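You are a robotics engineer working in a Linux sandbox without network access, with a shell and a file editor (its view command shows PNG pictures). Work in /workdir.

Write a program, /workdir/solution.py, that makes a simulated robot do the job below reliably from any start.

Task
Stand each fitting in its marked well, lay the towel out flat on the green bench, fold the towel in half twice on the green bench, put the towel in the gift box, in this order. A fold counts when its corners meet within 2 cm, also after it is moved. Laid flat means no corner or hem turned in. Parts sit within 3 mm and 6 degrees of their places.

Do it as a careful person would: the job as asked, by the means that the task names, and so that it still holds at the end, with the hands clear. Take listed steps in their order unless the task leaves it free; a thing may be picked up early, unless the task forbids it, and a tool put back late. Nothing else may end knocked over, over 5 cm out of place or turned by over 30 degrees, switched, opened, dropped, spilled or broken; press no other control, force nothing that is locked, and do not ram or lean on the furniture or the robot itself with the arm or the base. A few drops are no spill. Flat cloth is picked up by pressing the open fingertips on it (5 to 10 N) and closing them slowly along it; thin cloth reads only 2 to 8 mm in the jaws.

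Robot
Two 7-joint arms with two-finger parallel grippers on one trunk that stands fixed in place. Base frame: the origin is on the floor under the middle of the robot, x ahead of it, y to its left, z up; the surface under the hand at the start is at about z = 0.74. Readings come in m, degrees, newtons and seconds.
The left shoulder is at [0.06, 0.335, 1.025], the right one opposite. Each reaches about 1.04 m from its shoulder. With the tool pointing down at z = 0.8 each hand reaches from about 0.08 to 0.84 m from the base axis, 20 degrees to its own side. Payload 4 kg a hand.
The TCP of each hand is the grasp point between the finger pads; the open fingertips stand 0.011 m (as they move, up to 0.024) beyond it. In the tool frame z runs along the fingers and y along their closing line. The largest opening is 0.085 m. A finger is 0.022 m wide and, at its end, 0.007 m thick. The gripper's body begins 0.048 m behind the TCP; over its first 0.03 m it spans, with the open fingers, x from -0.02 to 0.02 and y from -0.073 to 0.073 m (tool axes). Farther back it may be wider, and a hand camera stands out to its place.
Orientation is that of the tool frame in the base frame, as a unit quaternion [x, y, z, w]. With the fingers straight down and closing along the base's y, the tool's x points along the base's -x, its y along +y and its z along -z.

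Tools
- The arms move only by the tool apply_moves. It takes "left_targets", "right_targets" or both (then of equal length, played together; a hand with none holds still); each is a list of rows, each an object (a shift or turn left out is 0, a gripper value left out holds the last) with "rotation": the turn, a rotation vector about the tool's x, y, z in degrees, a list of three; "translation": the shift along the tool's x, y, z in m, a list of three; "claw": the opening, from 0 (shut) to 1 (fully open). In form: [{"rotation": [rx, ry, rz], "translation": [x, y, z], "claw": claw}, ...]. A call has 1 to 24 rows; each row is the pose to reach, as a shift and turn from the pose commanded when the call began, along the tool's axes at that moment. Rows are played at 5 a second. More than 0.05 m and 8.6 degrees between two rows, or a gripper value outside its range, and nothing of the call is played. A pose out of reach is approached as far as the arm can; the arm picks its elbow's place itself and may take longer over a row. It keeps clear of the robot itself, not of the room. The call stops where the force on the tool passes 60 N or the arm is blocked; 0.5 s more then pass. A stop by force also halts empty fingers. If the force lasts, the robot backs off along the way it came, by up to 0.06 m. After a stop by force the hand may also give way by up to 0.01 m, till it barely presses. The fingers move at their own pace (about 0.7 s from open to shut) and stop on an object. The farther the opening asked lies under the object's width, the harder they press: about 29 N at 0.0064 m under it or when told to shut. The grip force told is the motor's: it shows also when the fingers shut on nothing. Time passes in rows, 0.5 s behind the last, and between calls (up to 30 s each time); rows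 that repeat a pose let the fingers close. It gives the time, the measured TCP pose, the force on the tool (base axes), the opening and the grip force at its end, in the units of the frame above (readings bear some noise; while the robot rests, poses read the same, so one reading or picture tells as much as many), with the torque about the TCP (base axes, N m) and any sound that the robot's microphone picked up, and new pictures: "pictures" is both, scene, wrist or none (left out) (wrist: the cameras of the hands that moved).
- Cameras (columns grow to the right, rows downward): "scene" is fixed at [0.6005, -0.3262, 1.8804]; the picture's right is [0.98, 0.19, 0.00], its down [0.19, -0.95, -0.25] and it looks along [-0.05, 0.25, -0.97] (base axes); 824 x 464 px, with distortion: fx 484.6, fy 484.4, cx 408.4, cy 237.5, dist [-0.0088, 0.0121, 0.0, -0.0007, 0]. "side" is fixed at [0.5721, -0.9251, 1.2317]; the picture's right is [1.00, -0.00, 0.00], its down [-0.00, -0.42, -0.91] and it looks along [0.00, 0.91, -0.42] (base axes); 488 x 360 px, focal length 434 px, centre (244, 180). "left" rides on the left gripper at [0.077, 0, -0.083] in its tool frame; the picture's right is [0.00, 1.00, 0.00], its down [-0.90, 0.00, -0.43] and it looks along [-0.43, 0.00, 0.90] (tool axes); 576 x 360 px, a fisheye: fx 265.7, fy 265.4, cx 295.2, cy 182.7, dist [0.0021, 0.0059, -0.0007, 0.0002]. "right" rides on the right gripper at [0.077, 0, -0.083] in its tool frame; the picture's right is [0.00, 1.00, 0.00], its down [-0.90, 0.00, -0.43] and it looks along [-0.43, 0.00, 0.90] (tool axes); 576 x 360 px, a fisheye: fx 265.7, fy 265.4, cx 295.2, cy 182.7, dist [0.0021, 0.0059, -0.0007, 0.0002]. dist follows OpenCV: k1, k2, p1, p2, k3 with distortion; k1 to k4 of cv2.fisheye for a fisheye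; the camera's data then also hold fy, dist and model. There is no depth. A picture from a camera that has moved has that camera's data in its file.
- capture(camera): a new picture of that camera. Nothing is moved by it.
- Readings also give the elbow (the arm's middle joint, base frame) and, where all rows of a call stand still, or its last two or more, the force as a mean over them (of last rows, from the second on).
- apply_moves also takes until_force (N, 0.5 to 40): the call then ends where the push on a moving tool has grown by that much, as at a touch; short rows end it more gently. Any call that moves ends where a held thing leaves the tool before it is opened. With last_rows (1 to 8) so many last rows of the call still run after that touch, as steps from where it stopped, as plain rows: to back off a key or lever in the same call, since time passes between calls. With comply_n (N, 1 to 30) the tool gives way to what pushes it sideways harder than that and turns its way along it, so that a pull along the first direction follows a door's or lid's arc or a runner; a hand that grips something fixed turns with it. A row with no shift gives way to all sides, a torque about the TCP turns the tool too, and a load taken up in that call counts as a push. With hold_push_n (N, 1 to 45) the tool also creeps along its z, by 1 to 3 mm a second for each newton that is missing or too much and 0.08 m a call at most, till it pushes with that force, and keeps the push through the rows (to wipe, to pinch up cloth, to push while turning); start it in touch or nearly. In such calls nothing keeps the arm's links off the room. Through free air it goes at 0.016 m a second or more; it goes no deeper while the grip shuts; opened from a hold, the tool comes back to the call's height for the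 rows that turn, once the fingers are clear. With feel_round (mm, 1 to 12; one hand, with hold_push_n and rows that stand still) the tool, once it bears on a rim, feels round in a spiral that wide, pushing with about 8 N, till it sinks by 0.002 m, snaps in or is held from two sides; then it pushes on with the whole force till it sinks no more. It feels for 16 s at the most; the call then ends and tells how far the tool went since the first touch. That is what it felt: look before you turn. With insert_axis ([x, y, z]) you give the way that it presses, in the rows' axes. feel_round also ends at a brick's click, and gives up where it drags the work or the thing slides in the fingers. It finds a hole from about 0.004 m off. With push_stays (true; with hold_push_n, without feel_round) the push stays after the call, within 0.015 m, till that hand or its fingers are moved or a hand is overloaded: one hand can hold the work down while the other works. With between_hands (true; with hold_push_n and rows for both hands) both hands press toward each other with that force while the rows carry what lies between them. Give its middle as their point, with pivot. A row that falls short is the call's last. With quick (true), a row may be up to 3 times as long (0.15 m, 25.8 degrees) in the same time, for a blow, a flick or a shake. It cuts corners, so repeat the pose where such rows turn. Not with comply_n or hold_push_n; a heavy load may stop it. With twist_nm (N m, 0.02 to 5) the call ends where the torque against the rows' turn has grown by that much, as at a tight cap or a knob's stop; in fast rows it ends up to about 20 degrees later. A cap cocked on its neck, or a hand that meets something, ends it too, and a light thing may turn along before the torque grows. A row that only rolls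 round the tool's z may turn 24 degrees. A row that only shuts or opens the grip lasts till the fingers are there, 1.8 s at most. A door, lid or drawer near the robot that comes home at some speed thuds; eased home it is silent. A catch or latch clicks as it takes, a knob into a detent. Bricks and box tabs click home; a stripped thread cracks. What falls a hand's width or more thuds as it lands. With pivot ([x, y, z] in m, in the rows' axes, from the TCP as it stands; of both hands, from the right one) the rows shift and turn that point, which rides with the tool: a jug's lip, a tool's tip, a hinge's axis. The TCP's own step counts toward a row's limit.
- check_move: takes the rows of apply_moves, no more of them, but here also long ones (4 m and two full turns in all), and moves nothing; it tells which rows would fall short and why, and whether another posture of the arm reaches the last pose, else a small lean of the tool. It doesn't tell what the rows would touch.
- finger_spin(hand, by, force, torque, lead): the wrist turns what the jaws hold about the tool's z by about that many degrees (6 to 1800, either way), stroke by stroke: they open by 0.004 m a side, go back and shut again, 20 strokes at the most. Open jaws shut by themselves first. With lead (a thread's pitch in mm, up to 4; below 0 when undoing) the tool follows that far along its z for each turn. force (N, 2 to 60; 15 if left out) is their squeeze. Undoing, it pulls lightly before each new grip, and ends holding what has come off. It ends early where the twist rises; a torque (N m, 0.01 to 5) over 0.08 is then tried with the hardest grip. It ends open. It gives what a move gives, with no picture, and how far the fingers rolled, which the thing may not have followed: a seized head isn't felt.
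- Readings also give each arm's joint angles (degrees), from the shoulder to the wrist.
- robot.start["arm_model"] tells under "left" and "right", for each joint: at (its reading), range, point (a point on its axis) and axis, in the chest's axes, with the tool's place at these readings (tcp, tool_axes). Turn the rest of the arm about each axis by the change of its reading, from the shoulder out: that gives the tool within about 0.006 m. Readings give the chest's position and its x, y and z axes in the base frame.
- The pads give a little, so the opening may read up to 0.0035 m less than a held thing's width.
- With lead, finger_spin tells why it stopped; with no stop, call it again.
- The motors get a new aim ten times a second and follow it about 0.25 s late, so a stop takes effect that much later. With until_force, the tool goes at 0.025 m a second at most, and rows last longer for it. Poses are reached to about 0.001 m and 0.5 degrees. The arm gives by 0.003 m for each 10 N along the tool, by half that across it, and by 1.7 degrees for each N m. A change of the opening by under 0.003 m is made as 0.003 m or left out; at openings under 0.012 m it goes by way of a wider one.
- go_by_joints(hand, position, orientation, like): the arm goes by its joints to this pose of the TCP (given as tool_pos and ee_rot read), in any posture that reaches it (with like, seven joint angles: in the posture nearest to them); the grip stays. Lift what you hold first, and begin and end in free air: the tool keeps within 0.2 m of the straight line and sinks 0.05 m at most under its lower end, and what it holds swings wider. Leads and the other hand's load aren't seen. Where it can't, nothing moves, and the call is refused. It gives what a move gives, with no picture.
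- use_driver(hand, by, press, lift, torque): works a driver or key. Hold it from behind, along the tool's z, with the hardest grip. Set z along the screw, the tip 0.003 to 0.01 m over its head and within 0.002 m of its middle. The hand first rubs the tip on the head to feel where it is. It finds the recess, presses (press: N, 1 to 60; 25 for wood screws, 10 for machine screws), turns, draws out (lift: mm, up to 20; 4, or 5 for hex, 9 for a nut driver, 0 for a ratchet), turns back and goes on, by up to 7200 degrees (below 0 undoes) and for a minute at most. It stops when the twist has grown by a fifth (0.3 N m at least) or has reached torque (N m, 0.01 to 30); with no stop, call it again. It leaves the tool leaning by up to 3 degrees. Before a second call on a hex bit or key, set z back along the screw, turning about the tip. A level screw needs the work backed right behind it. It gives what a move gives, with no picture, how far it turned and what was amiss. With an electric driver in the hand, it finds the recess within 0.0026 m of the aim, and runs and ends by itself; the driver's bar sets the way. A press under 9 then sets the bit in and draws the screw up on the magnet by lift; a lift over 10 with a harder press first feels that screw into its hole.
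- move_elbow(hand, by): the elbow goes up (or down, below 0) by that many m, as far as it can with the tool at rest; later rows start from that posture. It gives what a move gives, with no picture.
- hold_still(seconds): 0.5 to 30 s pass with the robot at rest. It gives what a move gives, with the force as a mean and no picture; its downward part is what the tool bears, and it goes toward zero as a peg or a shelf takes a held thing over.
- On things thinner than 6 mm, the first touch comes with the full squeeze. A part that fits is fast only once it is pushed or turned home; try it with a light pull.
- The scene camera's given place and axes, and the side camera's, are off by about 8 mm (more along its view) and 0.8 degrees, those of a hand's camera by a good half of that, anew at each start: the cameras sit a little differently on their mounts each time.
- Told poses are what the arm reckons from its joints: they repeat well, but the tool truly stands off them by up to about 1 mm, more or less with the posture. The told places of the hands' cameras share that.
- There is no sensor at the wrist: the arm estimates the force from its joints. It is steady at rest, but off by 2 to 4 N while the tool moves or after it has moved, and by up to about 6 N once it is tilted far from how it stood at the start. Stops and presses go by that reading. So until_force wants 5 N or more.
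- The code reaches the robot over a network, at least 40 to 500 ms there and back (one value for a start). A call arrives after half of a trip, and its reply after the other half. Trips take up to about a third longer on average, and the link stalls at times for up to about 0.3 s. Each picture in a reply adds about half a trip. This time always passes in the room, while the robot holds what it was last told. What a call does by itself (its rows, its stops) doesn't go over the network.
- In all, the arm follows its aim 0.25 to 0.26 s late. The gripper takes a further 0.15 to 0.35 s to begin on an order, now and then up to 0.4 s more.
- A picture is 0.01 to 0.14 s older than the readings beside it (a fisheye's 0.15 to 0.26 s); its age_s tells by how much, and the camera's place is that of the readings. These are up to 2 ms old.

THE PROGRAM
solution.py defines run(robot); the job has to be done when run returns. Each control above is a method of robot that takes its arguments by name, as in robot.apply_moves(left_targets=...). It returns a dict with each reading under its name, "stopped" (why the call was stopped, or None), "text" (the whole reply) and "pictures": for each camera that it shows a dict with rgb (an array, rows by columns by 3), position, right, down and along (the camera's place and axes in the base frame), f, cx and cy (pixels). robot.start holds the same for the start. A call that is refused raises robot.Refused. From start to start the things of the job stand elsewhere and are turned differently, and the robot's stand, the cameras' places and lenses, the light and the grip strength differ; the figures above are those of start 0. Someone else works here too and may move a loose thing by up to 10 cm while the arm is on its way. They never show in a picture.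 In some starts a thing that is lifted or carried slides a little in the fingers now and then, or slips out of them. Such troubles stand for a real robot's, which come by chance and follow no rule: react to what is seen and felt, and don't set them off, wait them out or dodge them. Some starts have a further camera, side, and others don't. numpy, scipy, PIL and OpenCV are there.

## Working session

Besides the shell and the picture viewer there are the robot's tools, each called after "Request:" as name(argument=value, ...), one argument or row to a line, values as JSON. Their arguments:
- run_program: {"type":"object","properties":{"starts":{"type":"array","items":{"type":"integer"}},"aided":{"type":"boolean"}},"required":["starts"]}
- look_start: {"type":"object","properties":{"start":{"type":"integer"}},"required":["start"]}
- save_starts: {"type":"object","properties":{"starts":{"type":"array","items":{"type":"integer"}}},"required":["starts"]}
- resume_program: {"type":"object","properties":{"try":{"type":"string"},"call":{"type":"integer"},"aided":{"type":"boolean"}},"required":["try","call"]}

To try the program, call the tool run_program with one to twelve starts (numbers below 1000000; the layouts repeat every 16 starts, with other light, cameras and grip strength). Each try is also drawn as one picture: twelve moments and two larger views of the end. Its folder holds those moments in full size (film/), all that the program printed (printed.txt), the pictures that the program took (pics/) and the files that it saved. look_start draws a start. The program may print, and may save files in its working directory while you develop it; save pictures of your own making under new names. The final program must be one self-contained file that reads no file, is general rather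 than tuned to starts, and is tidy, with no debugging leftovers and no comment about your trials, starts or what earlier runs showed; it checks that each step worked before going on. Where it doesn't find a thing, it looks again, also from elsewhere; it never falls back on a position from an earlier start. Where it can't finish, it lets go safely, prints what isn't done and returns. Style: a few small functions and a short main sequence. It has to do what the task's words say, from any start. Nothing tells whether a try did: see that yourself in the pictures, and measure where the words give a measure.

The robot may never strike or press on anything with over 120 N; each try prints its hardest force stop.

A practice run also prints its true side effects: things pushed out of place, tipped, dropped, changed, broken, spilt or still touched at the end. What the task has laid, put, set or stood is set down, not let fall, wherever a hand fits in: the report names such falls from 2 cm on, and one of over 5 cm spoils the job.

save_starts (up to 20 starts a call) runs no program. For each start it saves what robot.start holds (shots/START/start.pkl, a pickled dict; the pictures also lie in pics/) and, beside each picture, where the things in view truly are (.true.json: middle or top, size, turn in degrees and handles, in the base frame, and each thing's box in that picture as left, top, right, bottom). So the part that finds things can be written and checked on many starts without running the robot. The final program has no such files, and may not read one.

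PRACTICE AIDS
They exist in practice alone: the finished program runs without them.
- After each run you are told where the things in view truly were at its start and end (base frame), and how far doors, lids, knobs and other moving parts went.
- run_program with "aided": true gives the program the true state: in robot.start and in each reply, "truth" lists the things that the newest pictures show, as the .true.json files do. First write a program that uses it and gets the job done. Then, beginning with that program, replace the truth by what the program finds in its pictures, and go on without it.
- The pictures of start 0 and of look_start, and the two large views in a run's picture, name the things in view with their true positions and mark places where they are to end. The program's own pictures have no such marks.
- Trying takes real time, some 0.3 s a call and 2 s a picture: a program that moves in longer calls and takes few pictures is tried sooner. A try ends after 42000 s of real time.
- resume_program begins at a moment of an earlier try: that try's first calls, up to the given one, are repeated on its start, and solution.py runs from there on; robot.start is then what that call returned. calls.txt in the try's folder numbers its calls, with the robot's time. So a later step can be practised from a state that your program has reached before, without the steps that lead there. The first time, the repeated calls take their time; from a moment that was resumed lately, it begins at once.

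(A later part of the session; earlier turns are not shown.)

```bash
cd /workdir; cat dev/p2_box.py dev/p4_see.py dev/p5_hold.py
```

```text
# ---------------------------------------------------------------- bench and box

WELL_X = np.array([-0.093, -0.033, 0.027, 0.085])
WELL_Y = -0.094
WELL_RADII = np.array([0.0198, 0.0228, 0.0183, 0.0183])
WELL_KINDS = ("plug", "strainer", "hook", "hook")
FLOOR_Z, INSERT_Z, RIM_Z = BENCH_Z + 0.004, BENCH_Z + 0.014, BENCH_Z + 0.035
BOX_HALF = np.array([0.125, 0.131])
COMPARTMENT, COMPARTMENT_HALF = np.array([0.0, 0.0375]), np.array([0.121, 0.0895])
PATTERN_HALF = np.array([0.118, 0.124])
MOUNT_PLAY = np.repeat([0.005, 0.008], 3)


def on_box(box, xy):
    """Places given in the frame of a box (x, y, yaw), in the base frame."""
    return box[:2] + np.asarray(xy) @ along(np.array([box[2], box[2] + 90]))


def from_box(box, xy):
    return (xy - box[:2]) @ along(np.array([box[2], box[2] + 90])).T


def in_box(box, xy, margin=0.0):
    return (np.abs(from_box(box, xy)) < BOX_HALF + margin).all(-1)


def in_compartment(box, xy, margin=0.0):
    return (np.abs(from_box(box, xy) - COMPARTMENT) < COMPARTMENT_HALF + margin).all(-1)


def wells_of(box):
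    return on_box(box, np.c_[WELL_X, np.full(4, WELL_Y)])


def find_bench(views):
    """The low and high corner of the green top."""
    grid = Grid((0.05, -0.7), (1.15, 0.8), 0.004)
    seen = np.array([view.sees(grid.xy, BENCH_Z) for view in views])
    green = np.array([view.tints(grid.xy, BENCH_Z)[0] > -0.05 for view in views])
    top = largest(ndimage.binary_opening((green & seen).sum(0) > seen.sum(0) * 0.5, iterations=2))
    if top.sum() * grid.cell ** 2 < 0.2:
        raise Failed("the green bench isn't in sight")
    spans = []
    for other in (1, 0):
        across = seen.any(0) & (top.sum(1 - other, keepdims=True) * grid.cell > 0.2)
        spans.append(np.flatnonzero(top.sum(other) > 0.4 * across.sum(other) + 5)[[0, -1]])
    return grid.place(np.transpose(spans))


def box_pattern(cell, filled):
    """How the box looks from above: a light floor beside a dark insert with labels and wells, some filled."""
    x, y = np.moveaxis(Grid(-PATTERN_HALF, PATTERN_HALF + 0.001, cell).xy, -1, 0)
    pattern = (y > -0.059).astype(np.float32)
    for index, (well_x, radius) in enumerate(zip(WELL_X, WELL_RADII)):
        pattern[np.hypot(x - well_x, y - WELL_Y) < radius - 0.001] = 0.15 if index < filled else 0.8
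        pattern[(np.abs(x - well_x - radius - 0.007) < 0.004) & (np.abs(y - WELL_Y) < 0.02)] = 0.4
    return pattern - cv2.GaussianBlur(pattern, (0, 0), 8)


def find_box(view, near, within=0.13, filled=0):
    """The box (x, y, yaw) near a guess of it, or None."""
    own = Grid(-BOX_HALF - within, BOX_HALF + within, 0.002)
    pattern, best = box_pattern(own.cell, filled), (0.38, None)
    for yaw in near[2] + np.arange(-18, 19, 3):
        frame = np.r_[near[:2], yaw]
        places = on_box(frame, own.xy)
        light = np.log(view.colours(places, INSERT_Z)[..., 0] + 10)
        seen = view.sees(places, INSERT_Z).astype(np.float32)
        level = cv2.GaussianBlur(light * seen, (0, 0), 8) / (cv2.GaussianBlur(seen, (0, 0), 8) + 1e-3)
        detail = (light - level) * seen
        energy = cv2.matchTemplate(detail ** 2, np.ones_like(pattern), cv2.TM_CCORR)
        match = cv2.matchTemplate(detail, pattern, cv2.TM_CCORR) / np.sqrt((energy + 30) * (pattern ** 2).sum())
        if match.max() > best[0]:
            corner = own.place(np.unravel_index(match.argmax(), match.shape))
            best = match.max(), np.r_[on_box(frame, corner + PATTERN_HALF), yaw]
    return best[1]


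def well_rim(view, centre, index):
    """Pixels round the light floor that shows in a well."""
    pixels = edge_ring(view, centre, WELL_RADII[index], FLOOR_Z + 0.005, lambda rgb: rgb[..., 0], 0.008, 0.005)
    return pixels[view.sees(view.ground(pixels, INSERT_Z), INSERT_Z)]


def rim_misfit(view, pixels, centre, index):
    return np.maximum(*[norm(view.ground(pixels, z) - centre) for z in (FLOOR_Z, INSERT_Z)]) - WELL_RADII[index]


def calibrate(rig, box):
    """Corrects both hand cameras by looking at the wells from several sides; gives the box."""
    sightings = []
    for hand, turns in (("left", (45, -45)), ("right", (-80, 0, 80))):
        for turn in turns:
            view = rig.look_at(hand, wells_of(box).mean(0), 0.22, turn)
            seen = find_box(view, box, 0.03)
            if seen is not None:
                sightings.append((view, [well_rim(view, c, i) for i, c in enumerate(wells_of(seen))]))
        if hand == "left":
            rig.park(hand)

    if len(sightings) < 5:
        return None

    def errors(fixes, box, sways):
        views = [view.corrected(fixes[HANDS.index(view.hand)]) for view, _ in sightings]
        return np.concatenate([rim_misfit(view, rims[index], centre + sway, index)
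                               for view, (_, rims), sway in zip(views, sightings, sways)
                               for index, centre in enumerate(wells_of(box))])

    def parts(guess):
        return guess[:12].reshape(2, 6), guess[12:15], guess[15:].reshape(5, 2)

    def misfit(guess):
        fixes, _, sways = parts(guess)
        return np.r_[0.5 * np.tanh(errors(*parts(guess)) / 0.0006), (fixes / MOUNT_PLAY).ravel(), sways.ravel() / 0.0007]

    fixes, box, sways = parts(least_squares(misfit, np.r_[np.zeros(12), box, np.zeros(10)], x_scale="jac").x)
    if np.percentile(np.abs(errors(fixes, box, sways)), 75) > 0.001:
        return None
    rig.camera_fix = dict(zip(HANDS, fixes))
    return box


class Site:
    """The bench, the box, and the places where the towel is worked."""

    def __init__(self, bench, box):
        self.bench, self.box = bench, box

    @property
    def middle(self):
        return np.array([max(self.bench[0, 0] + 0.18, 0.49), min(self.box[1] + 0.385, self.bench[1, 1] - 0.26)])

    @property
    def hanging(self):
        return np.array([min(self.bench[1, 0] - 0.18, 0.66), self.middle[1] - 0.24])


def survey(rig):
    """Finds the bench and the box and calibrates the cameras."""
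    rig.move({"left": pose_at((0.5, 0.22), 1.05, 0, 25), "right": pose_at((0.5, -0.18), 1.05, 0, 25)}, OPEN)
    views = [rig.look(hand) for hand in HANDS]
    bench = find_bench(views)
    rig.keep_within(bench[1] - 0.02)
    for share in ((0.25, 0.25), (0.3, 0.45), (0.6, 0.3), (0.25, 0.25)):
        spot = bench[0] + share * (bench[1] - bench[0])
        views.append(rig.look_at("right", spot, 0.4))
        box = find_box(views[-1], np.r_[spot, 0], 0.2)
        if box is not None:
            rig.park("right")
            box = calibrate(rig, box)
        if box is not None:
            bench = find_bench([view.corrected(rig.camera_fix[view.hand]) for view in views])
            rig.keep_within(bench[1] - 0.009)
            return Site(bench, box)
    raise Failed("the gift box isn't found")


def follow_box(rig, site, filled):
    """Looks whether the box has been moved, and notes its new place."""
    rig.park("left")
    for turn in (0, -50, 50):
        box = find_box(rig.look_at("right", site.box[:2], 0.36, turn), site.box, filled=filled)
        if box is not None:
            if norm(box[:2] - site.box[:2]) > 0.005 or abs(box[2] - site.box[2]) > 4:
                site.box = box
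            return
    raise Failed("the gift box isn't found again")


# ---------------------------------------------------------------- seeing the towel

CLOTH_Z = BENCH_Z + 0.004
Corner = collections.namedtuple("Corner", "point edges angle clean")


class Outline:
    """The towel's outline, seen from above in one or more pictures."""

    def __init__(self, views, bench):
        self.grid = Grid(bench[0] - 0.02, bench[1], 0.0015)
        self.views = views
        cloth, bare, seen = np.zeros((3, *self.grid.xy.shape[:2]), bool)
        for view in views:
            greenness, warmth, light = view.tints(self.grid.xy, CLOTH_Z)
            sees = view.sees(self.grid.xy, CLOTH_Z)
            seen |= sees
            cloth |= sees & (warmth > 0.7)
            bare |= sees & (warmth < 0.3) & (greenness > -0.08) & (light > -0.9)
        self.mask = ndimage.binary_fill_holes(largest(ndimage.binary_opening(cloth & ~bare, iterations=2)))
        self.area = self.mask.sum() * self.grid.cell ** 2
        self.line = self.trace() if self.area > 0.002 else np.zeros((0, 2))
        self.hidden = self.at(ndimage.binary_dilation(~seen, iterations=5), self.line)
        self.middle = self.grid.xy[self.mask].sum(0) / max(self.mask.sum(), 1)

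    def trace(self):
        """Points round the outline, 2 mm apart and anticlockwise."""
        ring = max(cv2.findContours(self.mask.astype(np.uint8), cv2.RETR_EXTERNAL, cv2.CHAIN_APPROX_NONE)[0], key=len)
        ring = ndimage.gaussian_filter1d(self.grid.place(ring[:, 0, ::-1]), 1.5, axis=0, mode="wrap")
        way = np.r_[0, np.cumsum(norm(np.diff(ring, axis=0)))]
        return np.stack([np.interp(np.arange(0, way[-1], 0.002), way, side) for side in ring.T], -1)

    def at(self, raster, xy):
        return ndimage.map_coordinates(raster, np.moveaxis(xy - self.grid.low, -1, 0) / self.grid.cell, order=0)

    def corners(self):
        """The outline's tips; a clean one is square and has straight edges."""
        ahead, behind = (np.roll(self.line, shift, 0) - self.line for shift in (-14, 14))
        angles = np.degrees(np.arctan2(cross(ahead, behind), (ahead * behind).sum(1))) % 360
        found = []
        for index in np.flatnonzero((angles < 135) & (angles == ndimage.minimum_filter1d(angles, 25, mode="wrap"))):
            sides = [self.line[(index + way * np.arange(4, 26)) % len(self.line)] for way in (1, -1)]
            edges = np.array([unit(side[11:].mean(0) - side[:11].mean(0)) for side in sides])
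            angle = wrap(bearing(edges[1]) - bearing(edges[0]))
            wavy = max(np.std(cross(side, edge)) for side, edge in zip(sides, edges))
            point, clean = self.line[index], abs(angle - 90) < 17 and wavy < 0.0015
            if clean:
                middles = [side.mean(0) for side in sides]
                point = middles[0] + edges[0] * cross(middles[1] - middles[0], edges[1]) / cross(*edges)
                clean = norm(point - self.line[index]) < 0.008
            if not self.hidden[index]:
                found.append(Corner(point if clean else self.line[index], edges, angle, clean))
        return found

    def hem(self, start, end):
        """The share of the way between two places along which the outline's border or a hem on the cloth shows."""
        way = unit(end - start)
        places = start + np.arange(0.05, norm(end - start) - 0.05, 0.002)[:, None, None] * way \
            + np.arange(-0.036, 0.036, 0.001)[:, None] * along(bearing(way) + 90)
        cloth = self.at(self.mask, places)
        shows = ndimage.morphological_gradient(np.float32(cloth), (1, 5))
        for view in self.views:
            light = np.log(view.colours(places, CLOTH_Z + 0.003)[..., :2].sum(-1) + 16)
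            detail = np.abs(ndimage.gaussian_filter(light, (2, 1.2), order=(0, 2))) * view.sees(places, CLOTH_Z)
            shows = np.maximum(shows, np.clip(detail / (3 * np.median(detail[cloth]) + 0.003) - 0.5, 0, 1) * cloth)
        offsets = np.abs(np.linspace(-1, 1, shows.shape[1]))
        best = -100.0 * (offsets > 0.6)
        for row in shows:
            best = row + np.maximum(best, ndimage.maximum_filter1d(best, 3) - 0.2)
        return best[offsets < 0.6].max() / len(shows)

    def rectangle(self):
        """The middle, the unit axes (short side, long side) and the size of the rectangle that fits best."""
        turn = cv2.minAreaRect((self.line * 1000).astype(np.float32))[2]
        axes = along(np.array([turn, turn + 90]))
        axes = axes[np.argsort(np.ptp(self.line @ axes.T, axis=0))]
        own = self.line @ axes.T
        share = np.abs(own - (own.min(0) + own.max(0)) / 2) / np.ptp(own, axis=0)
        sides = np.array([[np.median(own[(share.argmax(1) == k) & (sign * (own[:, k] - own[:, k].mean()) > 0), k])
                           for k in (0, 1)] for sign in (-1, 1)])
        return sides.mean(0) @ axes, axes, sides[1] - sides[0]

    def end(self, side):
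        """The middle of the rectangle's left or right short side, and the way out of it."""
        centre, (across, length), _ = self.rectangle()
        outward = length * np.sign(length[1]) * side
        aside, out = (self.line - centre) @ across, (self.line - centre) @ outward
        reach = np.median(out[(out > 0) & (np.abs(aside) < 0.03)])
        flanks = [np.median(aside[(np.abs(out - reach + 0.03) < 0.018) & (sign * aside > 0)]) for sign in (1, -1)]
        return centre + np.mean(flanks) * across + reach * outward, outward


def hanging_tips(view, under):
    """Rays (origin, point) to the low tips of the towel that hangs over a place."""
    grid = Grid((-0.2, BENCH_Z + 0.05), (0.2, 1.3), 0.0015)
    xy, z = under + grid.xy[..., :1] * along(bearing(under - view.position[:2]) + 90), grid.xy[..., 1]
    cloth = largest(ndimage.binary_opening(view.sees(xy, z) & (view.tints(xy, z)[1] > 0.42)))
    if cloth.any(0).sum() < 25:
        return []
    hem = np.where(cloth.any(1), cloth.argmax(1), len(z[0]))
    lows, count = ndimage.label((hem <= ndimage.minimum_filter1d(hem, 31) + 1) & (hem < hem.min() + 40))
    columns = [int(np.flatnonzero(lows == label).mean()) for label in range(1, count + 1)]
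    return [(view.position, np.r_[xy[column, 0], z[0, hem[column]]]) for column in columns]


def meeting(rays):
    """The place nearest to some rays (origin, point), and by how much it misses them."""
    across = [np.eye(3) - np.outer(unit(point - origin), unit(point - origin)) for origin, point in rays]
    place = np.linalg.solve(sum(across), sum(plane @ origin for plane, (origin, _) in zip(across, rays)))
    return place, max(norm(plane @ (place - origin)) for plane, (origin, _) in zip(across, rays))


# ---------------------------------------------------------------- handling the towel

TOWEL = np.array([0.27, 0.4])
HANG_Z = 1.39
SKIM = np.array([(1.45, 1.1), (1.0, 0.94), (0.6, 0.74), (0.28, 0.42), (0.08, 0.14), (0, 0)])
DRAG = np.array([(1.45, 1.05), (1.2, 0.8), (0.8, 0.55), (0.4, 0.32), (0.1, 0.12), (0, 0)])
HIGH = np.array([(1.0, 2.2), (1.0, 1.0), (0, 0)])
OVER_RIM = np.array([(1.35, 1.27), (0.81, 0.84), (0.16, 0.24), (0, 0)])


def holds(rig, hands):
    return all(0.0012 < rig.width(hand) < 0.04 for hand in hands)


def reaching(arm, xy, z, heading, tilt=0.0):
    """A pose for the fingertips at a place, the fingers leaning outward as much as the arm needs."""
    outward, scored = along(arm.azimuth(xy) - heading), []
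    for lean in (0, 10, -10, 20, -20, 30, 40, 50, 60, 70):
        pose = pose_at(xy, z, heading, tilt + lean * outward[0], lean * outward[1])
        scored.append((min(arm.slack(arm.posture(pose), NOTHING), 0.06) - abs(lean) * 5e-4, pose))
    return max(scored, key=lambda entry: entry[0])[1]


def scan(rig, hand, site, centre, distance=0.42):
    """The towel's outline, from two pictures round a place and more of what these don't show."""
    outline = Outline([rig.look_at(hand, centre + (shift, 0), distance) for shift in (0.0, -0.3 * distance)], site.bench)
    for turn in (0, 30):
        if outline.hidden.any():
            spot = np.minimum(outline.line[outline.hidden][0], site.bench[1] - 0.12)
            outline = Outline([*outline.views, rig.look_at(hand, spot, 0.35, turn)], site.bench)
    return outline


def pinch_pose(arm, xy, closing, heading=None, onward=np.zeros(6)):
    """A pose with both fingertips on the bench that closes along a direction and leaves room for a move onward."""
    wanted = arm.azimuth(xy) if heading is None else heading
    nearest = wanted + wrap(bearing(closing) + 90 - wanted, 180)
    headings = [nearest, nearest - np.sign(nearest - wanted) * 180][:1 + (heading is None)]
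    poses = (pose_at(xy, BENCH_Z, turn, tilt) for turn in headings for tilt in (0, 10, -10, 20, -20, 30, -30))
    slack, way = arm.first_fit(([shifted(pose, z=0.11), pose, pose + onward] for pose in poses), 0.03)
    if slack < 0:
        raise Mishap("the towel is out of reach")
    return way[1]


def pinch(rig, grasps, opening, force=7, step=0.0):
    """Presses the open fingertips down and closes them along the cloth; a grasp is a hand's pose and its drift meanwhile.

    At the edge of a stack the hand leans, so that the finger behind slides a step lower, on the bench.
    """
    def stance(hand, tip, share=0.0, up=0.0):
        pose, drift = grasps[hand]
        lean = np.sign(drift @ along(pose[3] + 90)) * step / max(opening * (1 - share) + 0.007, 0.042)
        return pose_at(tip[:2] + share * drift, tip[2] + up, *pose[3:5], np.degrees(lean))

    for hand, (pose, _) in grasps.items():
        aim = pose[:3] + axes_of(pose)[:, 2] * FINGERTIP
        rig.travel(hand, stance(hand, aim, up=0.11), [stance(hand, aim)], opening)
        rig.move({hand: stance(hand, aim, up=0.035)}, opening, step=0.025, rest=1)
        rig.move({hand: stance(hand, aim, up=-0.012)}, step=0.005, until_force=6)
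    shares = np.r_[0, 0, np.linspace(0, 1, 9)]
    rig.move({hand: [stance(hand, rig.tip(hand), share) for share in shares] for hand in grasps},
             opening * (1 - np.r_[shares[1:], 1]), hold_push_n=force)
    if max(rig.width(hand) for hand in grasps) > 0.03:
        rig.stay(grasps, 0.0, hold_push_n=force)
    rig.move({hand: pose_at(rig.tip(hand), rig.tip(hand)[2] + 0.008, *pose[3:5]) for hand, (pose, _) in grasps.items()})
    if not holds(rig, grasps):
        raise Mishap("the pinch took no cloth")


def carry(rig, ways, step=0.04, rest=0):
    rig.make_room(ways)
    if rig.move(ways, step=step, rest=rest, ease=True) or not holds(rig, ways):
        raise Mishap("the towel left a hand")


def release(rig, hands, opening=0.04):
    rig.stay(hands, opening)
    rig.lift(hands, 0.09)


def unpinch(rig, hand, opening, drift, force=6):
    """Sets a pleat down and spreads it out again with the fingertips."""
    rig.move({hand: shifted(rig.pose(hand), z=-0.03)}, step=0.004, until_force=5)
    touch = rig.pose(hand)
    shares = np.linspace(0, 1, 9)[1:]
    rig.move({hand: [shifted(touch, share * np.array(drift)) for share in np.r_[0, shares]]},
             np.r_[0.006 + (opening - 0.006) * shares, opening], hold_push_n=force)
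    rig.lift([hand], 0.06)


def hang(rig, site, hand):
    """Lifts the towel with one hand till it hangs free."""
    arm, tip = rig.arms[hand], rig.tip(hand)
    start = np.r_[np.minimum(tip[:2], arm.walls - 0.19), max(tip[2], 1.05), rig.pose(hand)[3]]
    end = np.r_[site.hanging, HANG_Z, arm.azimuth(site.hanging)]
    stations = np.linspace(start, end, 4) if tip[2] < 1.05 else [end]
    carry(rig, {hand: [reaching(arm, station[:2], *station[2:]) for station in stations]})


def facing(arm, place, back=0.0, aside=0.0, tilt=75):
    """A pose with the fingers nearly level, for taking cloth that hangs at a place."""
    heading = arm.azimuth(place) + (45 if arm.side < 0 else -33)
    xy = place[:2] - back * along(heading) - aside * arm.side * along(heading + 90)
    return pose_at(xy, place[2], heading, tilt, point=(0, 0, 0.008))


def find_lowest(rig, hand, guess):
    """The lowest tip of the hanging towel from two sides, or None."""
    rays, under = [], rig.tip(OTHER[hand])[:2]
    for aside, up in ((-0.045, 0.0), (0.045, 0.03)):
        rig.move({hand: facing(rig.arms[hand], guess + (0, 0, up), 0.12, aside)})
        rays.append(hanging_tips(rig.look(hand), guess[:2]))
    met = [meeting(pair) for pair in itertools.product(*rays)]
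    met = [(place[2] + 5 * miss, place) for place, miss in met if miss < 0.008 and norm(place[:2] - under) < 0.16]
    return min(met, key=lambda entry: entry[0])[1] if met else None


def take_lowest(rig, hand):
    """Takes the lowest tip of the towel that hangs from the other hand; gives the span between the hands."""
    arm, upper = rig.arms[hand], OTHER[hand]
    guess = np.r_[rig.tip(upper)[:2], 1.0]
    rig.travel(hand, facing(arm, guess, 0.12, -0.045), grip=OPEN)
    for attempt in range(6):
        tip = find_lowest(rig, hand, guess)
        if tip is None or tip[2] > 1.08:
            if rig.tip(upper)[2] > 1.2:
                carry(rig, {upper: shifted(rig.pose(upper), z=-0.08)})
            continue
        settled, guess = norm(tip - guess) < 0.02 or attempt > 3, np.r_[tip[:2], max(tip[2], 0.88)]
        if settled:
            rig.move({hand: [facing(arm, guess + (0, 0, 0.022), back) for back in (0.07, 0)]}, step=0.02, rest=1)
            rig.stay([hand], 0.0)
            if holds(rig, [hand]):
                return norm(rig.tip(upper) - rig.tip(hand))
            rig.move({hand: facing(arm, guess, 0.12)}, OPEN)
    raise Mishap("the hanging corner wasn't caught")


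def half_level(rig, lower, span):
    """Where the fingertips go to turn the cloth between an upper and a lower hand half way to level."""
    middle, slope = (rig.tip("left") + rig.tip("right")) / 2, 35 if lower == "right" else -35
    return {hand: middle + arm.side * span / 2 * np.r_[0, along(slope)] for hand, arm in rig.arms.items()}


def hand_over(rig, site, lower, span):
    """Brings both hands to one height, and lets the towel hang from the one that was the lower."""
    upper, places = OTHER[lower], half_level(rig, lower, 0.9 * span)
    level = {hand: np.r_[site.hanging + (0, arm.side * min(0.4 * span, 0.1)), 1.27] for hand, arm in rig.arms.items()}
    carry(rig, {hand: [facing(arm, place[hand], tilt=65) for place in (places, level)] for hand, arm in rig.arms.items()})
    rig.stay([upper], OPEN)
    retreat = {upper: [facing(rig.arms[upper], level[upper] - (0, 0, down), 0.1) for down in (0.03, 0.15)]}
    rig.make_room(retreat)
    rig.move(retreat)
    hang(rig, site, lower)


def lay(rig, ends, way, drop, headings, tilt=0.0, low=0.012, path=SKIM):
    """Lifts the towel till it hangs by a drop, and draws it out one way as the hands come down to their ends."""
    top = BENCH_Z + max(drop + 0.05, drop * path[0, 1])

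    def poses(hand):
        arm, here, heading = rig.arms[hand], rig.tip(hand), rig.pose(hand)[3]
        start = ends[hand] - drop * path[0, 0] * way
        shift = start - here[:2]
        middle = here[:2] + shift / 2
        if len(ends) > 1:
            apart = here[:2] - rig.tip(OTHER[hand])[:2] + ends[hand] - ends[OTHER[hand]]
            middle += unit(apart) * (norm(ends["left"] - ends["right"]) / 2 - norm(apart) / 4)
        there = [(np.minimum(here[:2], arm.walls - 0.14), top, heading)] if min(rig.tip(held)[2] for held in ends) < 0.85 else []
        there += [(middle, (max(here[2], top) + top) / 2, (heading + headings[hand]) / 2), (start, top, headings[hand])]
        down = [(ends[hand] - drop * short * way, BENCH_Z + max(drop * up, low), headings[hand]) for short, up in path]
        return [[reaching(arm, *station, tilt) for station in leg] for leg in (there, down)]

    ways = {hand: poses(hand) for hand in ends}
    carry(rig, {hand: ways[hand][0] for hand in ends}, rest=2)
    carry(rig, {hand: ways[hand][1] for hand in ends}, step=0.03)


def lay_between(rig, end, way, drop, span=None, headings=None, line=90, **options):
    """Lays the towel toward a bearing with both hands, the line from right to left turned to another."""
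    apart = (rig.tip("left") - rig.tip("right"))[:2]
    half = (span or norm(apart)) / 2 * along(line)
    headings = {**{hand: rig.pose(hand)[3] + wrap(line - bearing(apart)) for hand in HANDS}, **(headings or {})}
    lay(rig, {"left": end + half, "right": end - half}, along(way), drop, headings, **options)
```

```bash
cd /workdir; cat dev/p3_fit.py; cat dev/shim.py dev/e13.py
```

```text
# ---------------------------------------------------------------- fittings

Shape = collections.namedtuple("Shape", "foot_radius foot_height grip_height dip profile")
SHAPES = {
    "plug": Shape(0.019, 0.012, 0.028, 28, ((0, 19), (12, 19), (13, 5), (27, 5), (28, 8), (34, 8))),
    "strainer": Shape(0.022, 0.010, 0.029, 34, ((0, 22), (10, 22), (11, 5), (29, 5), (30, 7), (36, 7))),
    "hook": Shape(0.0175, 0.005, 0.032, 12, ((0, 17.5), (2, 17.5), (13, 7), (28, 7), (29, 11), (38, 11)))}
PAD = (0, 0, 0.017)
CARRY = 0.046
LOOKOUTS = (("right", (0.72, 0.25)), ("right", (0.45, 0.1)), ("left", (0.6, 0.6)), ("right", (0.8, 0.1)), ("left", (0.3, 0.6)))


def find_fittings(view, site, kind):
    """The rough places of loose things on the bench that may be a fitting of some kind, the likeliest first."""
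    grid, z = Grid(site.bench[0] + 0.012, site.bench[1] - 0.012, 0.0015), BENCH_Z + 0.012
    greenness, warmth, light = view.tints(grid.xy, z)
    unseen = ndimage.binary_dilation(~view.sees(grid.xy, z), iterations=2)
    blocked = in_box(site.box, grid.xy, 0.003) | ndimage.binary_dilation(warmth > 0.6, iterations=4)
    blocked |= in_box(site.box, view.position[:2] + (grid.xy - view.position[:2])
                      * (view.position[2] - RIM_Z) / (view.position[2] - z), 0.003)
    teal = (greenness > 0.12) & (warmth < -0.2)
    odd = ndimage.binary_closing(((greenness < -0.06) | teal | (light < -1.0)) & ~blocked, iterations=2)
    odd |= ndimage.binary_fill_holes(odd & ~unseen)
    found = []
    for thinnest, smallest in ((4, 0.0004), (2, 0.00012)):
        labels, count = ndimage.label(ndimage.binary_opening(odd, iterations=thinnest))
        for blob in (labels == label for label in range(1, count + 1)):
            place = grid.xy[blob].mean(0)
            known = any(norm(place - other) < 0.03 for *_, other in found)
            if smallest < blob.sum() * grid.cell ** 2 < 0.004 and not unseen[blob].any() and not known:
                darkest, dark, brightest = np.percentile(light[blob], [10, 30, 95])
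                if teal[blob].mean() > 0.08:
                    found.append((0, True, (place + grid.xy[blob & teal].mean(0)) / 2))
                elif darkest < -0.15 and brightest > darkest + 0.2 and np.median(greenness[blob]) < -0.05:
                    found.append((dark - thinnest, False, place))
    return [place for _, hook, place in sorted(found, key=lambda entry: entry[0]) if hook == (kind == "hook")]


def centre_of(view, kind, guess):
    """The exact middle of a fitting's round foot in a picture from above, or None."""
    z, radius = BENCH_Z + SHAPES[kind].foot_height, SHAPES[kind].foot_radius

    def unlike_bench(rgb):
        shade = np.log(rgb + 8) - np.log(rgb[:, -8:].mean(1, keepdims=True) + 8)
        return np.tanh(2 * np.abs(shade.mean(-1)) + 6 * norm(shade - shade.mean(-1, keepdims=True)))

    for span in (0.009, 0.005, 0.003):
        edge = view.ground(edge_ring(view, guess, radius, z, unlike_bench, span, span + 0.002), z)
        if len(edge) < 20:
            return None
        fit = least_squares(lambda c: norm(edge - c[:2]) - c[2], np.r_[guess, radius], loss="cauchy", f_scale=0.0005)
        guess = fit.x[:2]
    return guess if abs(fit.x[2] - radius) < 0.0015 and np.median(np.abs(fit.fun)) < 0.0007 else None


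def edges_of(view, kind, head, way, z):
    """The edges that a fitting shows, in mm round its head; if it is tipped, that points toward a bearing."""
    heights, radii = np.transpose(SHAPES[kind].profile) / 1000
    level, steep = along(-90 if way is None else SHAPES[kind].dip)
    axis, side = np.r_[level * along(way or 0), -steep], np.r_[along((way or 0) + 90), 0]
    steps = np.linspace(0, heights[-1], 60)[:, None, None]
    points = (steps - heights[-1] + 0.004) * axis \
        + np.interp(steps, heights, radii) * (along(np.arange(0, 360, 15)) @ [side, np.cross(axis, side)])
    pixels = view.pixels(head + points[..., :2], BENCH_Z + points[..., 2] - points[..., 2].min())
    rings = (view.ground(pixels, z) - head) * 1000 + 50
    whole, upper_end = np.zeros((2, 101, 101), np.uint8)
    for picture, parts in ((whole, rings), (upper_end, rings[-1:] if way is None else rings[:1])):
        for part in parts:
            cv2.fillConvexPoly(picture, np.int32(part[:, ::-1] * 16), 1, shift=4)
    return np.maximum(*(ndimage.gaussian_gradient_magnitude(np.float32(picture), 1) for picture in (whole, 0.6 * upper_end)))


def head_of(view, kind, guess):
    """The place of a fitting's head, and its bearing from the foot if it is tipped."""
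    grid, z, fits = Grid(guess - 0.08, guess + 0.08, 0.001), BENCH_Z + 0.013, []
    slopes = [ndimage.gaussian_gradient_magnitude(tint, 0.6) for tint in view.tints(grid.xy, z)]
    edges = np.tanh(np.average(slopes, 0, (8, 1, 1)) / 0.012).astype(np.float32)
    for name, way in itertools.product(("plug", "strainer") if kind == "plug" else (kind,), (None, *range(0, 360, 6))):
        near = guess if way is None else guess + 0.012 * along(way)
        match = cv2.matchTemplate(edges, edges_of(view, name, near, way, z), cv2.TM_CCOEFF_NORMED)
        fits.append((match.max(), name, grid.place(np.unravel_index(match.argmax(), match.shape)) + 0.05, way))
    score, name, head, way = max(fits, key=lambda fit: fit[0])
    if score < 0.33 or name != kind:
        raise Mishap(f"that isn't the {kind}")
    return head, way


def holding(kind, xy, foot_z, heading, tilt):
    """The pose in which the pads hold a fitting by its head."""
    return pose_at(xy, foot_z + SHAPES[kind].grip_height, heading, tilt, point=PAD)


def grip_head(rig, hand, pose):
    """Comes down round a fitting's head and closes on it; tells whether it is held."""
    rig.move({hand: shifted(pose, z=0.03)}, 0.042, rest=1)
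    if rig.move({hand: pose}, step=0.005, until_force=8):
        return False
    rig.move({hand: pose})
    rig.stay([hand], [0.03, 0.02, 0.0], rows=3)
    return 0.007 < rig.width(hand) < 0.026


def draw_into_reach(rig, hand, place):
    """Draws a tipped fitting over the bench toward the middle of the arm's reach, turning it a little."""
    arm = rig.arms[hand]
    azimuth = arm.azimuth(place)
    shift = 0.06 * np.sign(0.55 - norm(place - arm.points[1, :2])) * along(azimuth)
    above, down, drawn = arm.first_fit(
        [pose_at(place + share * shift, BENCH_Z + up, azimuth + 30 * share, tilt, point=PAD)
         for share, up in ((0, 0.11), (0, 0.012), (1, 0.016))] for tilt in (10, 20, 0, 30, 40))[1]
    rig.travel(hand, above, [down, drawn], 0.075)
    rig.move({hand: shifted(down, z=0.035)}, 0.075)
    if not rig.move({hand: down}, step=0.005, until_force=8):
        rig.stay([hand], [0.055, 0.035, 0.015], rows=4)
        rig.move({hand: drawn}, step=0.005, until_force=10)
    rig.stay([hand], 0.075)
    rig.lift([hand], 0.07)


def set_upright(rig, hand, kind, head, way):
    """Takes a tipped fitting by its head and tilts the hand till the foot is down."""
    arm = rig.arms[hand]
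    azimuth = arm.azimuth(head)
    slack, (above, down, *swing, standing) = arm.first_fit(
        [*(pose_at(head, BENCH_Z + up, azimuth + heading, tilt, point=PAD)
           for up, heading in ((0.1, turn), (0.007 - 0.00018 * tilt, turn), (0.04, turn), (0.045, end))),
         *(holding(kind, head, BENCH_Z + up, azimuth + end, min(tilt + 80, 65)) for up in (0.018, 0.002))]
        for tilt in (-25, -12, 0) for turn in wrap(way - azimuth + np.array([0, 12, -12]))
        for end in np.sign(turn) * np.array([40, 0]))
    if slack < 0.005:
        draw_into_reach(rig, hand, head - 0.01 * along(way))
        return
    rig.travel(hand, above, [down, *swing, standing], OPEN)
    if grip_head(rig, hand, down) and not rig.move({hand: swing}, step=0.015):
        rig.move({hand: standing}, step=0.003, until_force=6)
    rig.stay([hand], [0.03, 0.045], rows=2)
    lifted = shifted(rig.pose(hand), z=0.08)
    rig.move({hand: [lifted, np.r_[lifted[:4], 10, 0]]}, step=0.025)


def round_box(box, place, well):
    """The stations of a way to a well that keeps a carried fitting over the bench, beside the box."""
    (x, y), (far, side) = from_box(box, place), BOX_HALF + 0.05
    corners = [(far, side)] * int(y > BOX_HALF[1] and x < far) + [(far, -side)] * int(y > -BOX_HALF[1])
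    return on_box(box, corners + [(from_box(box, well)[0] - 0.02, -side)])


def plan_carry(rig, site, kind, place, well):
    """A hand and its poses: looking at the fitting, gripping, carrying, before the well, over it, in it."""
    def ways(arm):
        for swing in (0, -30, 30, -60, 60, -90, 90, -120, 120, -150, 150, 180, -180):
            for tilt in (25, 35, 15, 45):
                first, second = arm.azimuth(place), arm.azimuth(well) + swing
                stations = [place, *round_box(site.box, place, well), well - 0.05 * along(second), well]
                headings = [*np.linspace(first, second, len(stations) - 2), second, second]
                yield [pose_at(place, BENCH_Z + 0.18, first, tilt, point=CAMERA),
                       holding(kind, place, BENCH_Z, first, tilt),
                       *(holding(kind, xy, BENCH_Z + CARRY, heading, tilt) for xy, heading in zip(stations, headings)),
                       holding(kind, well, FLOOR_Z, second, tilt)]

    plans = []
    for hand in ("right", "left"):
        rig.park(OTHER[hand])
        plans.append((*rig.arms[hand].first_fit(ways(rig.arms[hand])), hand))
        if plans[-1][0] >= 0.006:
            break
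    slack, poses, hand = max(plans, key=lambda plan: plan[0])
    if slack < 0:
        raise Mishap(f"the {kind} is out of reach")
    return hand, poses


def pick_fitting(rig, site, kind, place, well):
    """Follows a fitting if it was moved, rights it if it tipped, and lifts it; gives the hand and its poses."""
    for _ in range(8):
        hand, poses = plan_carry(rig, site, kind, place, well)
        rig.park(OTHER[hand])
        rig.travel(hand, poses[0], poses[1:], OPEN)
        view = rig.look(hand)
        near = [xy for xy in find_fittings(view, site, kind) if norm(xy - place) < 0.15]
        if not near:
            break
        place = min(near, key=lambda xy: norm(xy - place))
        if norm(place - view.position[:2]) > 0.02:
            continue
        centre = centre_of(view, kind, place)
        head, way = head_of(view, kind, place) if centre is None else (centre, None)
        if way is not None:
            set_upright(rig, hand, kind, head, way)
            continue
        poses[1:3] = [holding(kind, head, BENCH_Z + up, *poses[1][3:5]) for up in (0, CARRY)]
        if grip_head(rig, hand, poses[1]) and not rig.move({hand: poses[2]}, step=0.015):
            return hand, poses[1:]
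        let_go(rig, hand)
    raise Mishap(f"the {kind} wasn't picked up")


def let_go(rig, hand):
    rig.stay([hand], min(max(rig.width(hand) + 0.009, 0.02), OPEN))
    rig.lift([hand], 0.06)


def well_centre(view, box, index):
    """The middle of a well in a picture from above, or None."""
    centre = wells_of(box)[index]
    for _ in range(2):
        rim = well_rim(view, centre, index)
        if len(rim) < 20:
            return None
        fit = least_squares(lambda c: rim_misfit(view, rim, c, index), centre, loss="cauchy", f_scale=0.0004)
        centre = fit.x
    return centre if np.median(np.abs(fit.fun)) < 0.0006 else None


def seat_fitting(rig, hand, seated):
    """Lowers a held fitting into its well; tells whether it went all the way down."""
    rig.move({hand: shifted(seated, z=0.013)}, step=0.015)
    rig.move({hand: shifted(seated, z=0.012)})
    rig.move({hand: shifted(seated, z=-0.002)}, step=0.002, until_force=6)
    return rig.pose(hand)[2] < seated[2] + 0.004 and rig.width(hand) > 0.007


def stand_fitting(rig, site, index, place):
    """Takes the fitting at a place to a well, or back to where it stood if it won't go in."""
    kind, well = WELL_KINDS[index], wells_of(site.box)[index]
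    hand, (gripped, *route, over, seated) = pick_fitting(rig, site, kind, place, well)
    if not rig.move({hand: route}, step=0.03):
        centre = well_centre(rig.look(hand), site.box, index)
        if centre is not None and not rig.move({hand: shifted(over, centre - well)}, step=0.02):
            if seat_fitting(rig, hand, shifted(seated, centre - well)):
                let_go(rig, hand)
                return
    if rig.width(hand) > 0.007:
        rig.lift([hand], over[2] - rig.pose(hand)[2])
        if not rig.move({hand: [*route[::-1], shifted(gripped, z=0.012)]}, step=0.025):
            rig.move({hand: shifted(gripped, z=-0.002)}, step=0.002, until_force=6)
    let_go(rig, hand)
    follow_box(rig, site, index)
    raise Mishap(f"the {kind} didn't get into its well")


def stand_fittings(rig, site):
    for index, kind in enumerate(WELL_KINDS):
        tried = 0
        for hand, share in LOOKOUTS * 4:
            try:
                rig.park(OTHER[hand])
                places = find_fittings(rig.look_at(hand, site.bench[0] + share * np.ptp(site.bench, axis=0), 0.36), site, kind)
                if places:
                    stand_fitting(rig, site, index, places[tried % len(places)])
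                    break
            except Mishap:
                tried += 1
        else:
            raise Failed(f"the {kind} isn't in its well")


# ---- development shim
import time, pickle, os, sys, builtins
np.set_printoptions(precision=4, suppress=True, linewidth=200)
LOG = open('log.txt', 'w')
def print(*a): builtins.print(*a, file=LOG, flush=True)
class Spy:
    def __init__(s, robot): s.r = robot; s.start = robot.start; s.Refused = robot.Refused; s.n = 0; s.log = []; s.truth = robot.start.get('truth'); s.lastT = None
    def __getattr__(s, name):
        f = getattr(s.r, name)
        def call(**kw):
            t = time.time(); s.n += 1
            try: L = f(**kw)
            except s.Refused as e: print(s.n, name, 'REFUSED', e); raise
            fr = sys._getframe(1); who = []
            while fr and fr.f_code.co_name != 'run': who.append(fr.f_code.co_name); fr = fr.f_back
            who = [w for w in who if w not in ('move', 'stay', '_w', '<lambda>')][:2]
            o = []
            for h in HANDS:
                if h + '_targets' in kw or kw.get('hand') == h:
                    a = Rotation.from_matrix(Rotation.from_quat(L[h + '_ee_rot']).as_matrix() * [1, -1, -1]).as_euler('ZYX', degrees=True) * [1, -1, 1]
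                    o.append('%s %.4f %.4f %.4f h%.0f t%.0f r%.0f w%.1f F%.0f,%.0f,%.0f' % (h[0].upper(), *L[h + '_tool_pos'], *a, L[h + '_width'] * 1000, *L[h + '_ft_force']))
            print(s.n, '%.0fs(%.0f)' % (L.get('clock', 0), time.time() - t), '<'.join(who), *o, '!' + L['stopped'][15:75] if L['stopped'] else '', 'PIC' if L.get('pictures') else '')
            if 'feel_round' in kw: print('   ', L['text'].splitlines()[-2:])
            for c, p in (L.get('pictures') or {}).items():
                os.makedirs('v', exist_ok=True); cv2.imwrite('v/%03d_%s.png' % (s.n, c), p['rgb'][..., ::-1])
                import json; json.dump({k: np.array(v).tolist() for k, v in p.items() if k != 'rgb'}, open('v/%03d_%s.json' % (s.n, c), 'w'))
            if L.get('truth'):
                s.truth = L['truth'] + [x for x in s.truth or [] if x['name'] not in [y['name'] for y in L['truth']]]
                for x in L['truth']:
                    if x['name'] == 'towel' and x['own_corners'] != s.lastT: s.lastT = x['own_corners']; print('      T', str(x['own_corners']).replace('0.', '.').replace(', ', ' '), x['lies_open'], x['top_z'])
            if name != 'capture': s.log.append((s.n, {k: v for k, v in L.items() if k not in ('pictures', 'text')}))
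            return L
        return call
def save_state(rig, name, **kw):
    pickle.dump(dict(arms={h: a.__dict__ for h, a in rig.arms.items()}, fix=rig.camera_fix, heading=dict(rig.heading), call=rig.robot.n, reply={k: v for k, v in rig.reply.items() if k != 'pictures'}, **kw), open(name + '.pkl', 'wb'))
    print('STATE', name, rig.robot.n)
def resume(robot):
    import glob
    spy = Spy(robot); best = None
    r = robot.hold_still(seconds=0.5)
    for f in glob.glob('/workdir/runs/*/*.pkl'):
        if f.endswith('log.pkl'): continue
        s = pickle.load(open(f, 'rb'))
        if 'arms' not in s or 'box' not in s: continue
        d = abs(s['reply']['clock'] - r['clock']) / 100 + sum(np.abs(np.array(s['reply'][h + '_joint angles']) - r[h + '_joint angles']).sum() for h in HANDS)
        if best is None or d < best[0]: best = d, f, s
    d, f, s = best; print('RESUME', f, d, r['clock'], s['reply']['clock'])
    rig = Rig.__new__(Rig); rig.robot = spy; rig.arms = {}
    for h in HANDS: rig.arms[h] = Arm.__new__(Arm); rig.arms[h].__dict__.update(s['arms'][h])
    rig.heading, rig.camera_fix = s['heading'], s['fix']; spy.n = s['call'] + 1; rig.note(r)
    return spy, rig, s['bench'], s['box'], os.path.basename(f)[:-4]
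def snap(rig):
    for cam in ('scene', 'side'):
        try: rig.robot.capture(camera=cam)
        except rig.robot.Refused: pass
def show(rig, o):
    if o.area < .005: print('OUTLINE none'); return
    c, ax, size = o.rectangle()
    print('OUTLINE area %.3f' % (o.area / .108), 'c', c, 'ang %.0f' % wrap(bearing(ax[0]), 180), 'size', size, [(c.point.round(3).tolist(), round(c.angle), int(c.clean)) for c in o.corners()])

def wrap_fn(name, before=None, after=None):
    f = globals()[name]
    def _w(*a, **k):
        if before: before(*a, **k)
        r = f(*a, **k)
        if after: after(r, *a, **k)
        return r
    globals()[name] = _w
def _mis(s, *a): Exception.__init__(s, *a); print('MISHAP', *a)
Mishap.__init__ = _mis
def _scene(rig):
    if rig.robot.truth is not None: rig.robot.capture(camera='scene')
def _st(name): return lambda rig, site, *a: (_scene(rig), save_state(rig, name, bench=site.bench, box=site.box))
def _cut(rig, site, o, *a):
    if rig.reply['clock'] > CUT: raise Failed('cut')
wrap_fn('scan', after=lambda o, rig, *a: (show(rig, o), _scene(rig)))
wrap_fn('take_lowest', after=lambda r, rig, h: print('SPAN', r - .005, 'w %.1f' % (rig.width(h) * 1000)))
wrap_fn('spread_heap', before=_cut)
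wrap_fn('spread_by_edge', before=lambda rig, site, o, c: (_cut(rig, site, o), print('EDGE', cross(c['left'].point - c['right'].point, o.middle - c['right'].point) > 0, norm(c['left'].point - c['right'].point))))
wrap_fn('pinch_tip', before=lambda rig, h, o, t: print('TIP', t))
wrap_fn('pinch_corner', before=lambda rig, h, c, t: print('CORNER', h, c))
wrap_fn('lay', after=lambda r, rig, *a, **k: snap(rig))
wrap_fn('recover', before=lambda rig, site: snap(rig))
wrap_fn('stand_fittings', after=lambda r, rig, site: _st('fit')(rig, site))
wrap_fn('fold_lengthwise', before=_st('flat')); wrap_fn('fold_across', before=_st('fold1')); wrap_fn('box_towel', before=_st('fold2'))
wrap_fn('square_up', before=lambda rig, *a: (_scene(rig), print('LAID')))
wrap_fn('fold_and_box', after=lambda r, rig, *a: (snap(rig), print('RESULT', r)))
wrap_fn('find_fittings', after=lambda r, v, s, kind: print('KNOWN', kind, r))
wrap_fn('head_of', after=lambda r, v, kind, g: print('HEAD', kind, r))
wrap_fn('follow_box', after=lambda r, rig, site, n: print('BOX', site.box))
_run = run
def run(robot):
    spy = Spy(robot)
    try: _run(spy)
    finally: pickle.dump(spy.log, open('log.pkl', 'wb'))
CUT = 1100
```

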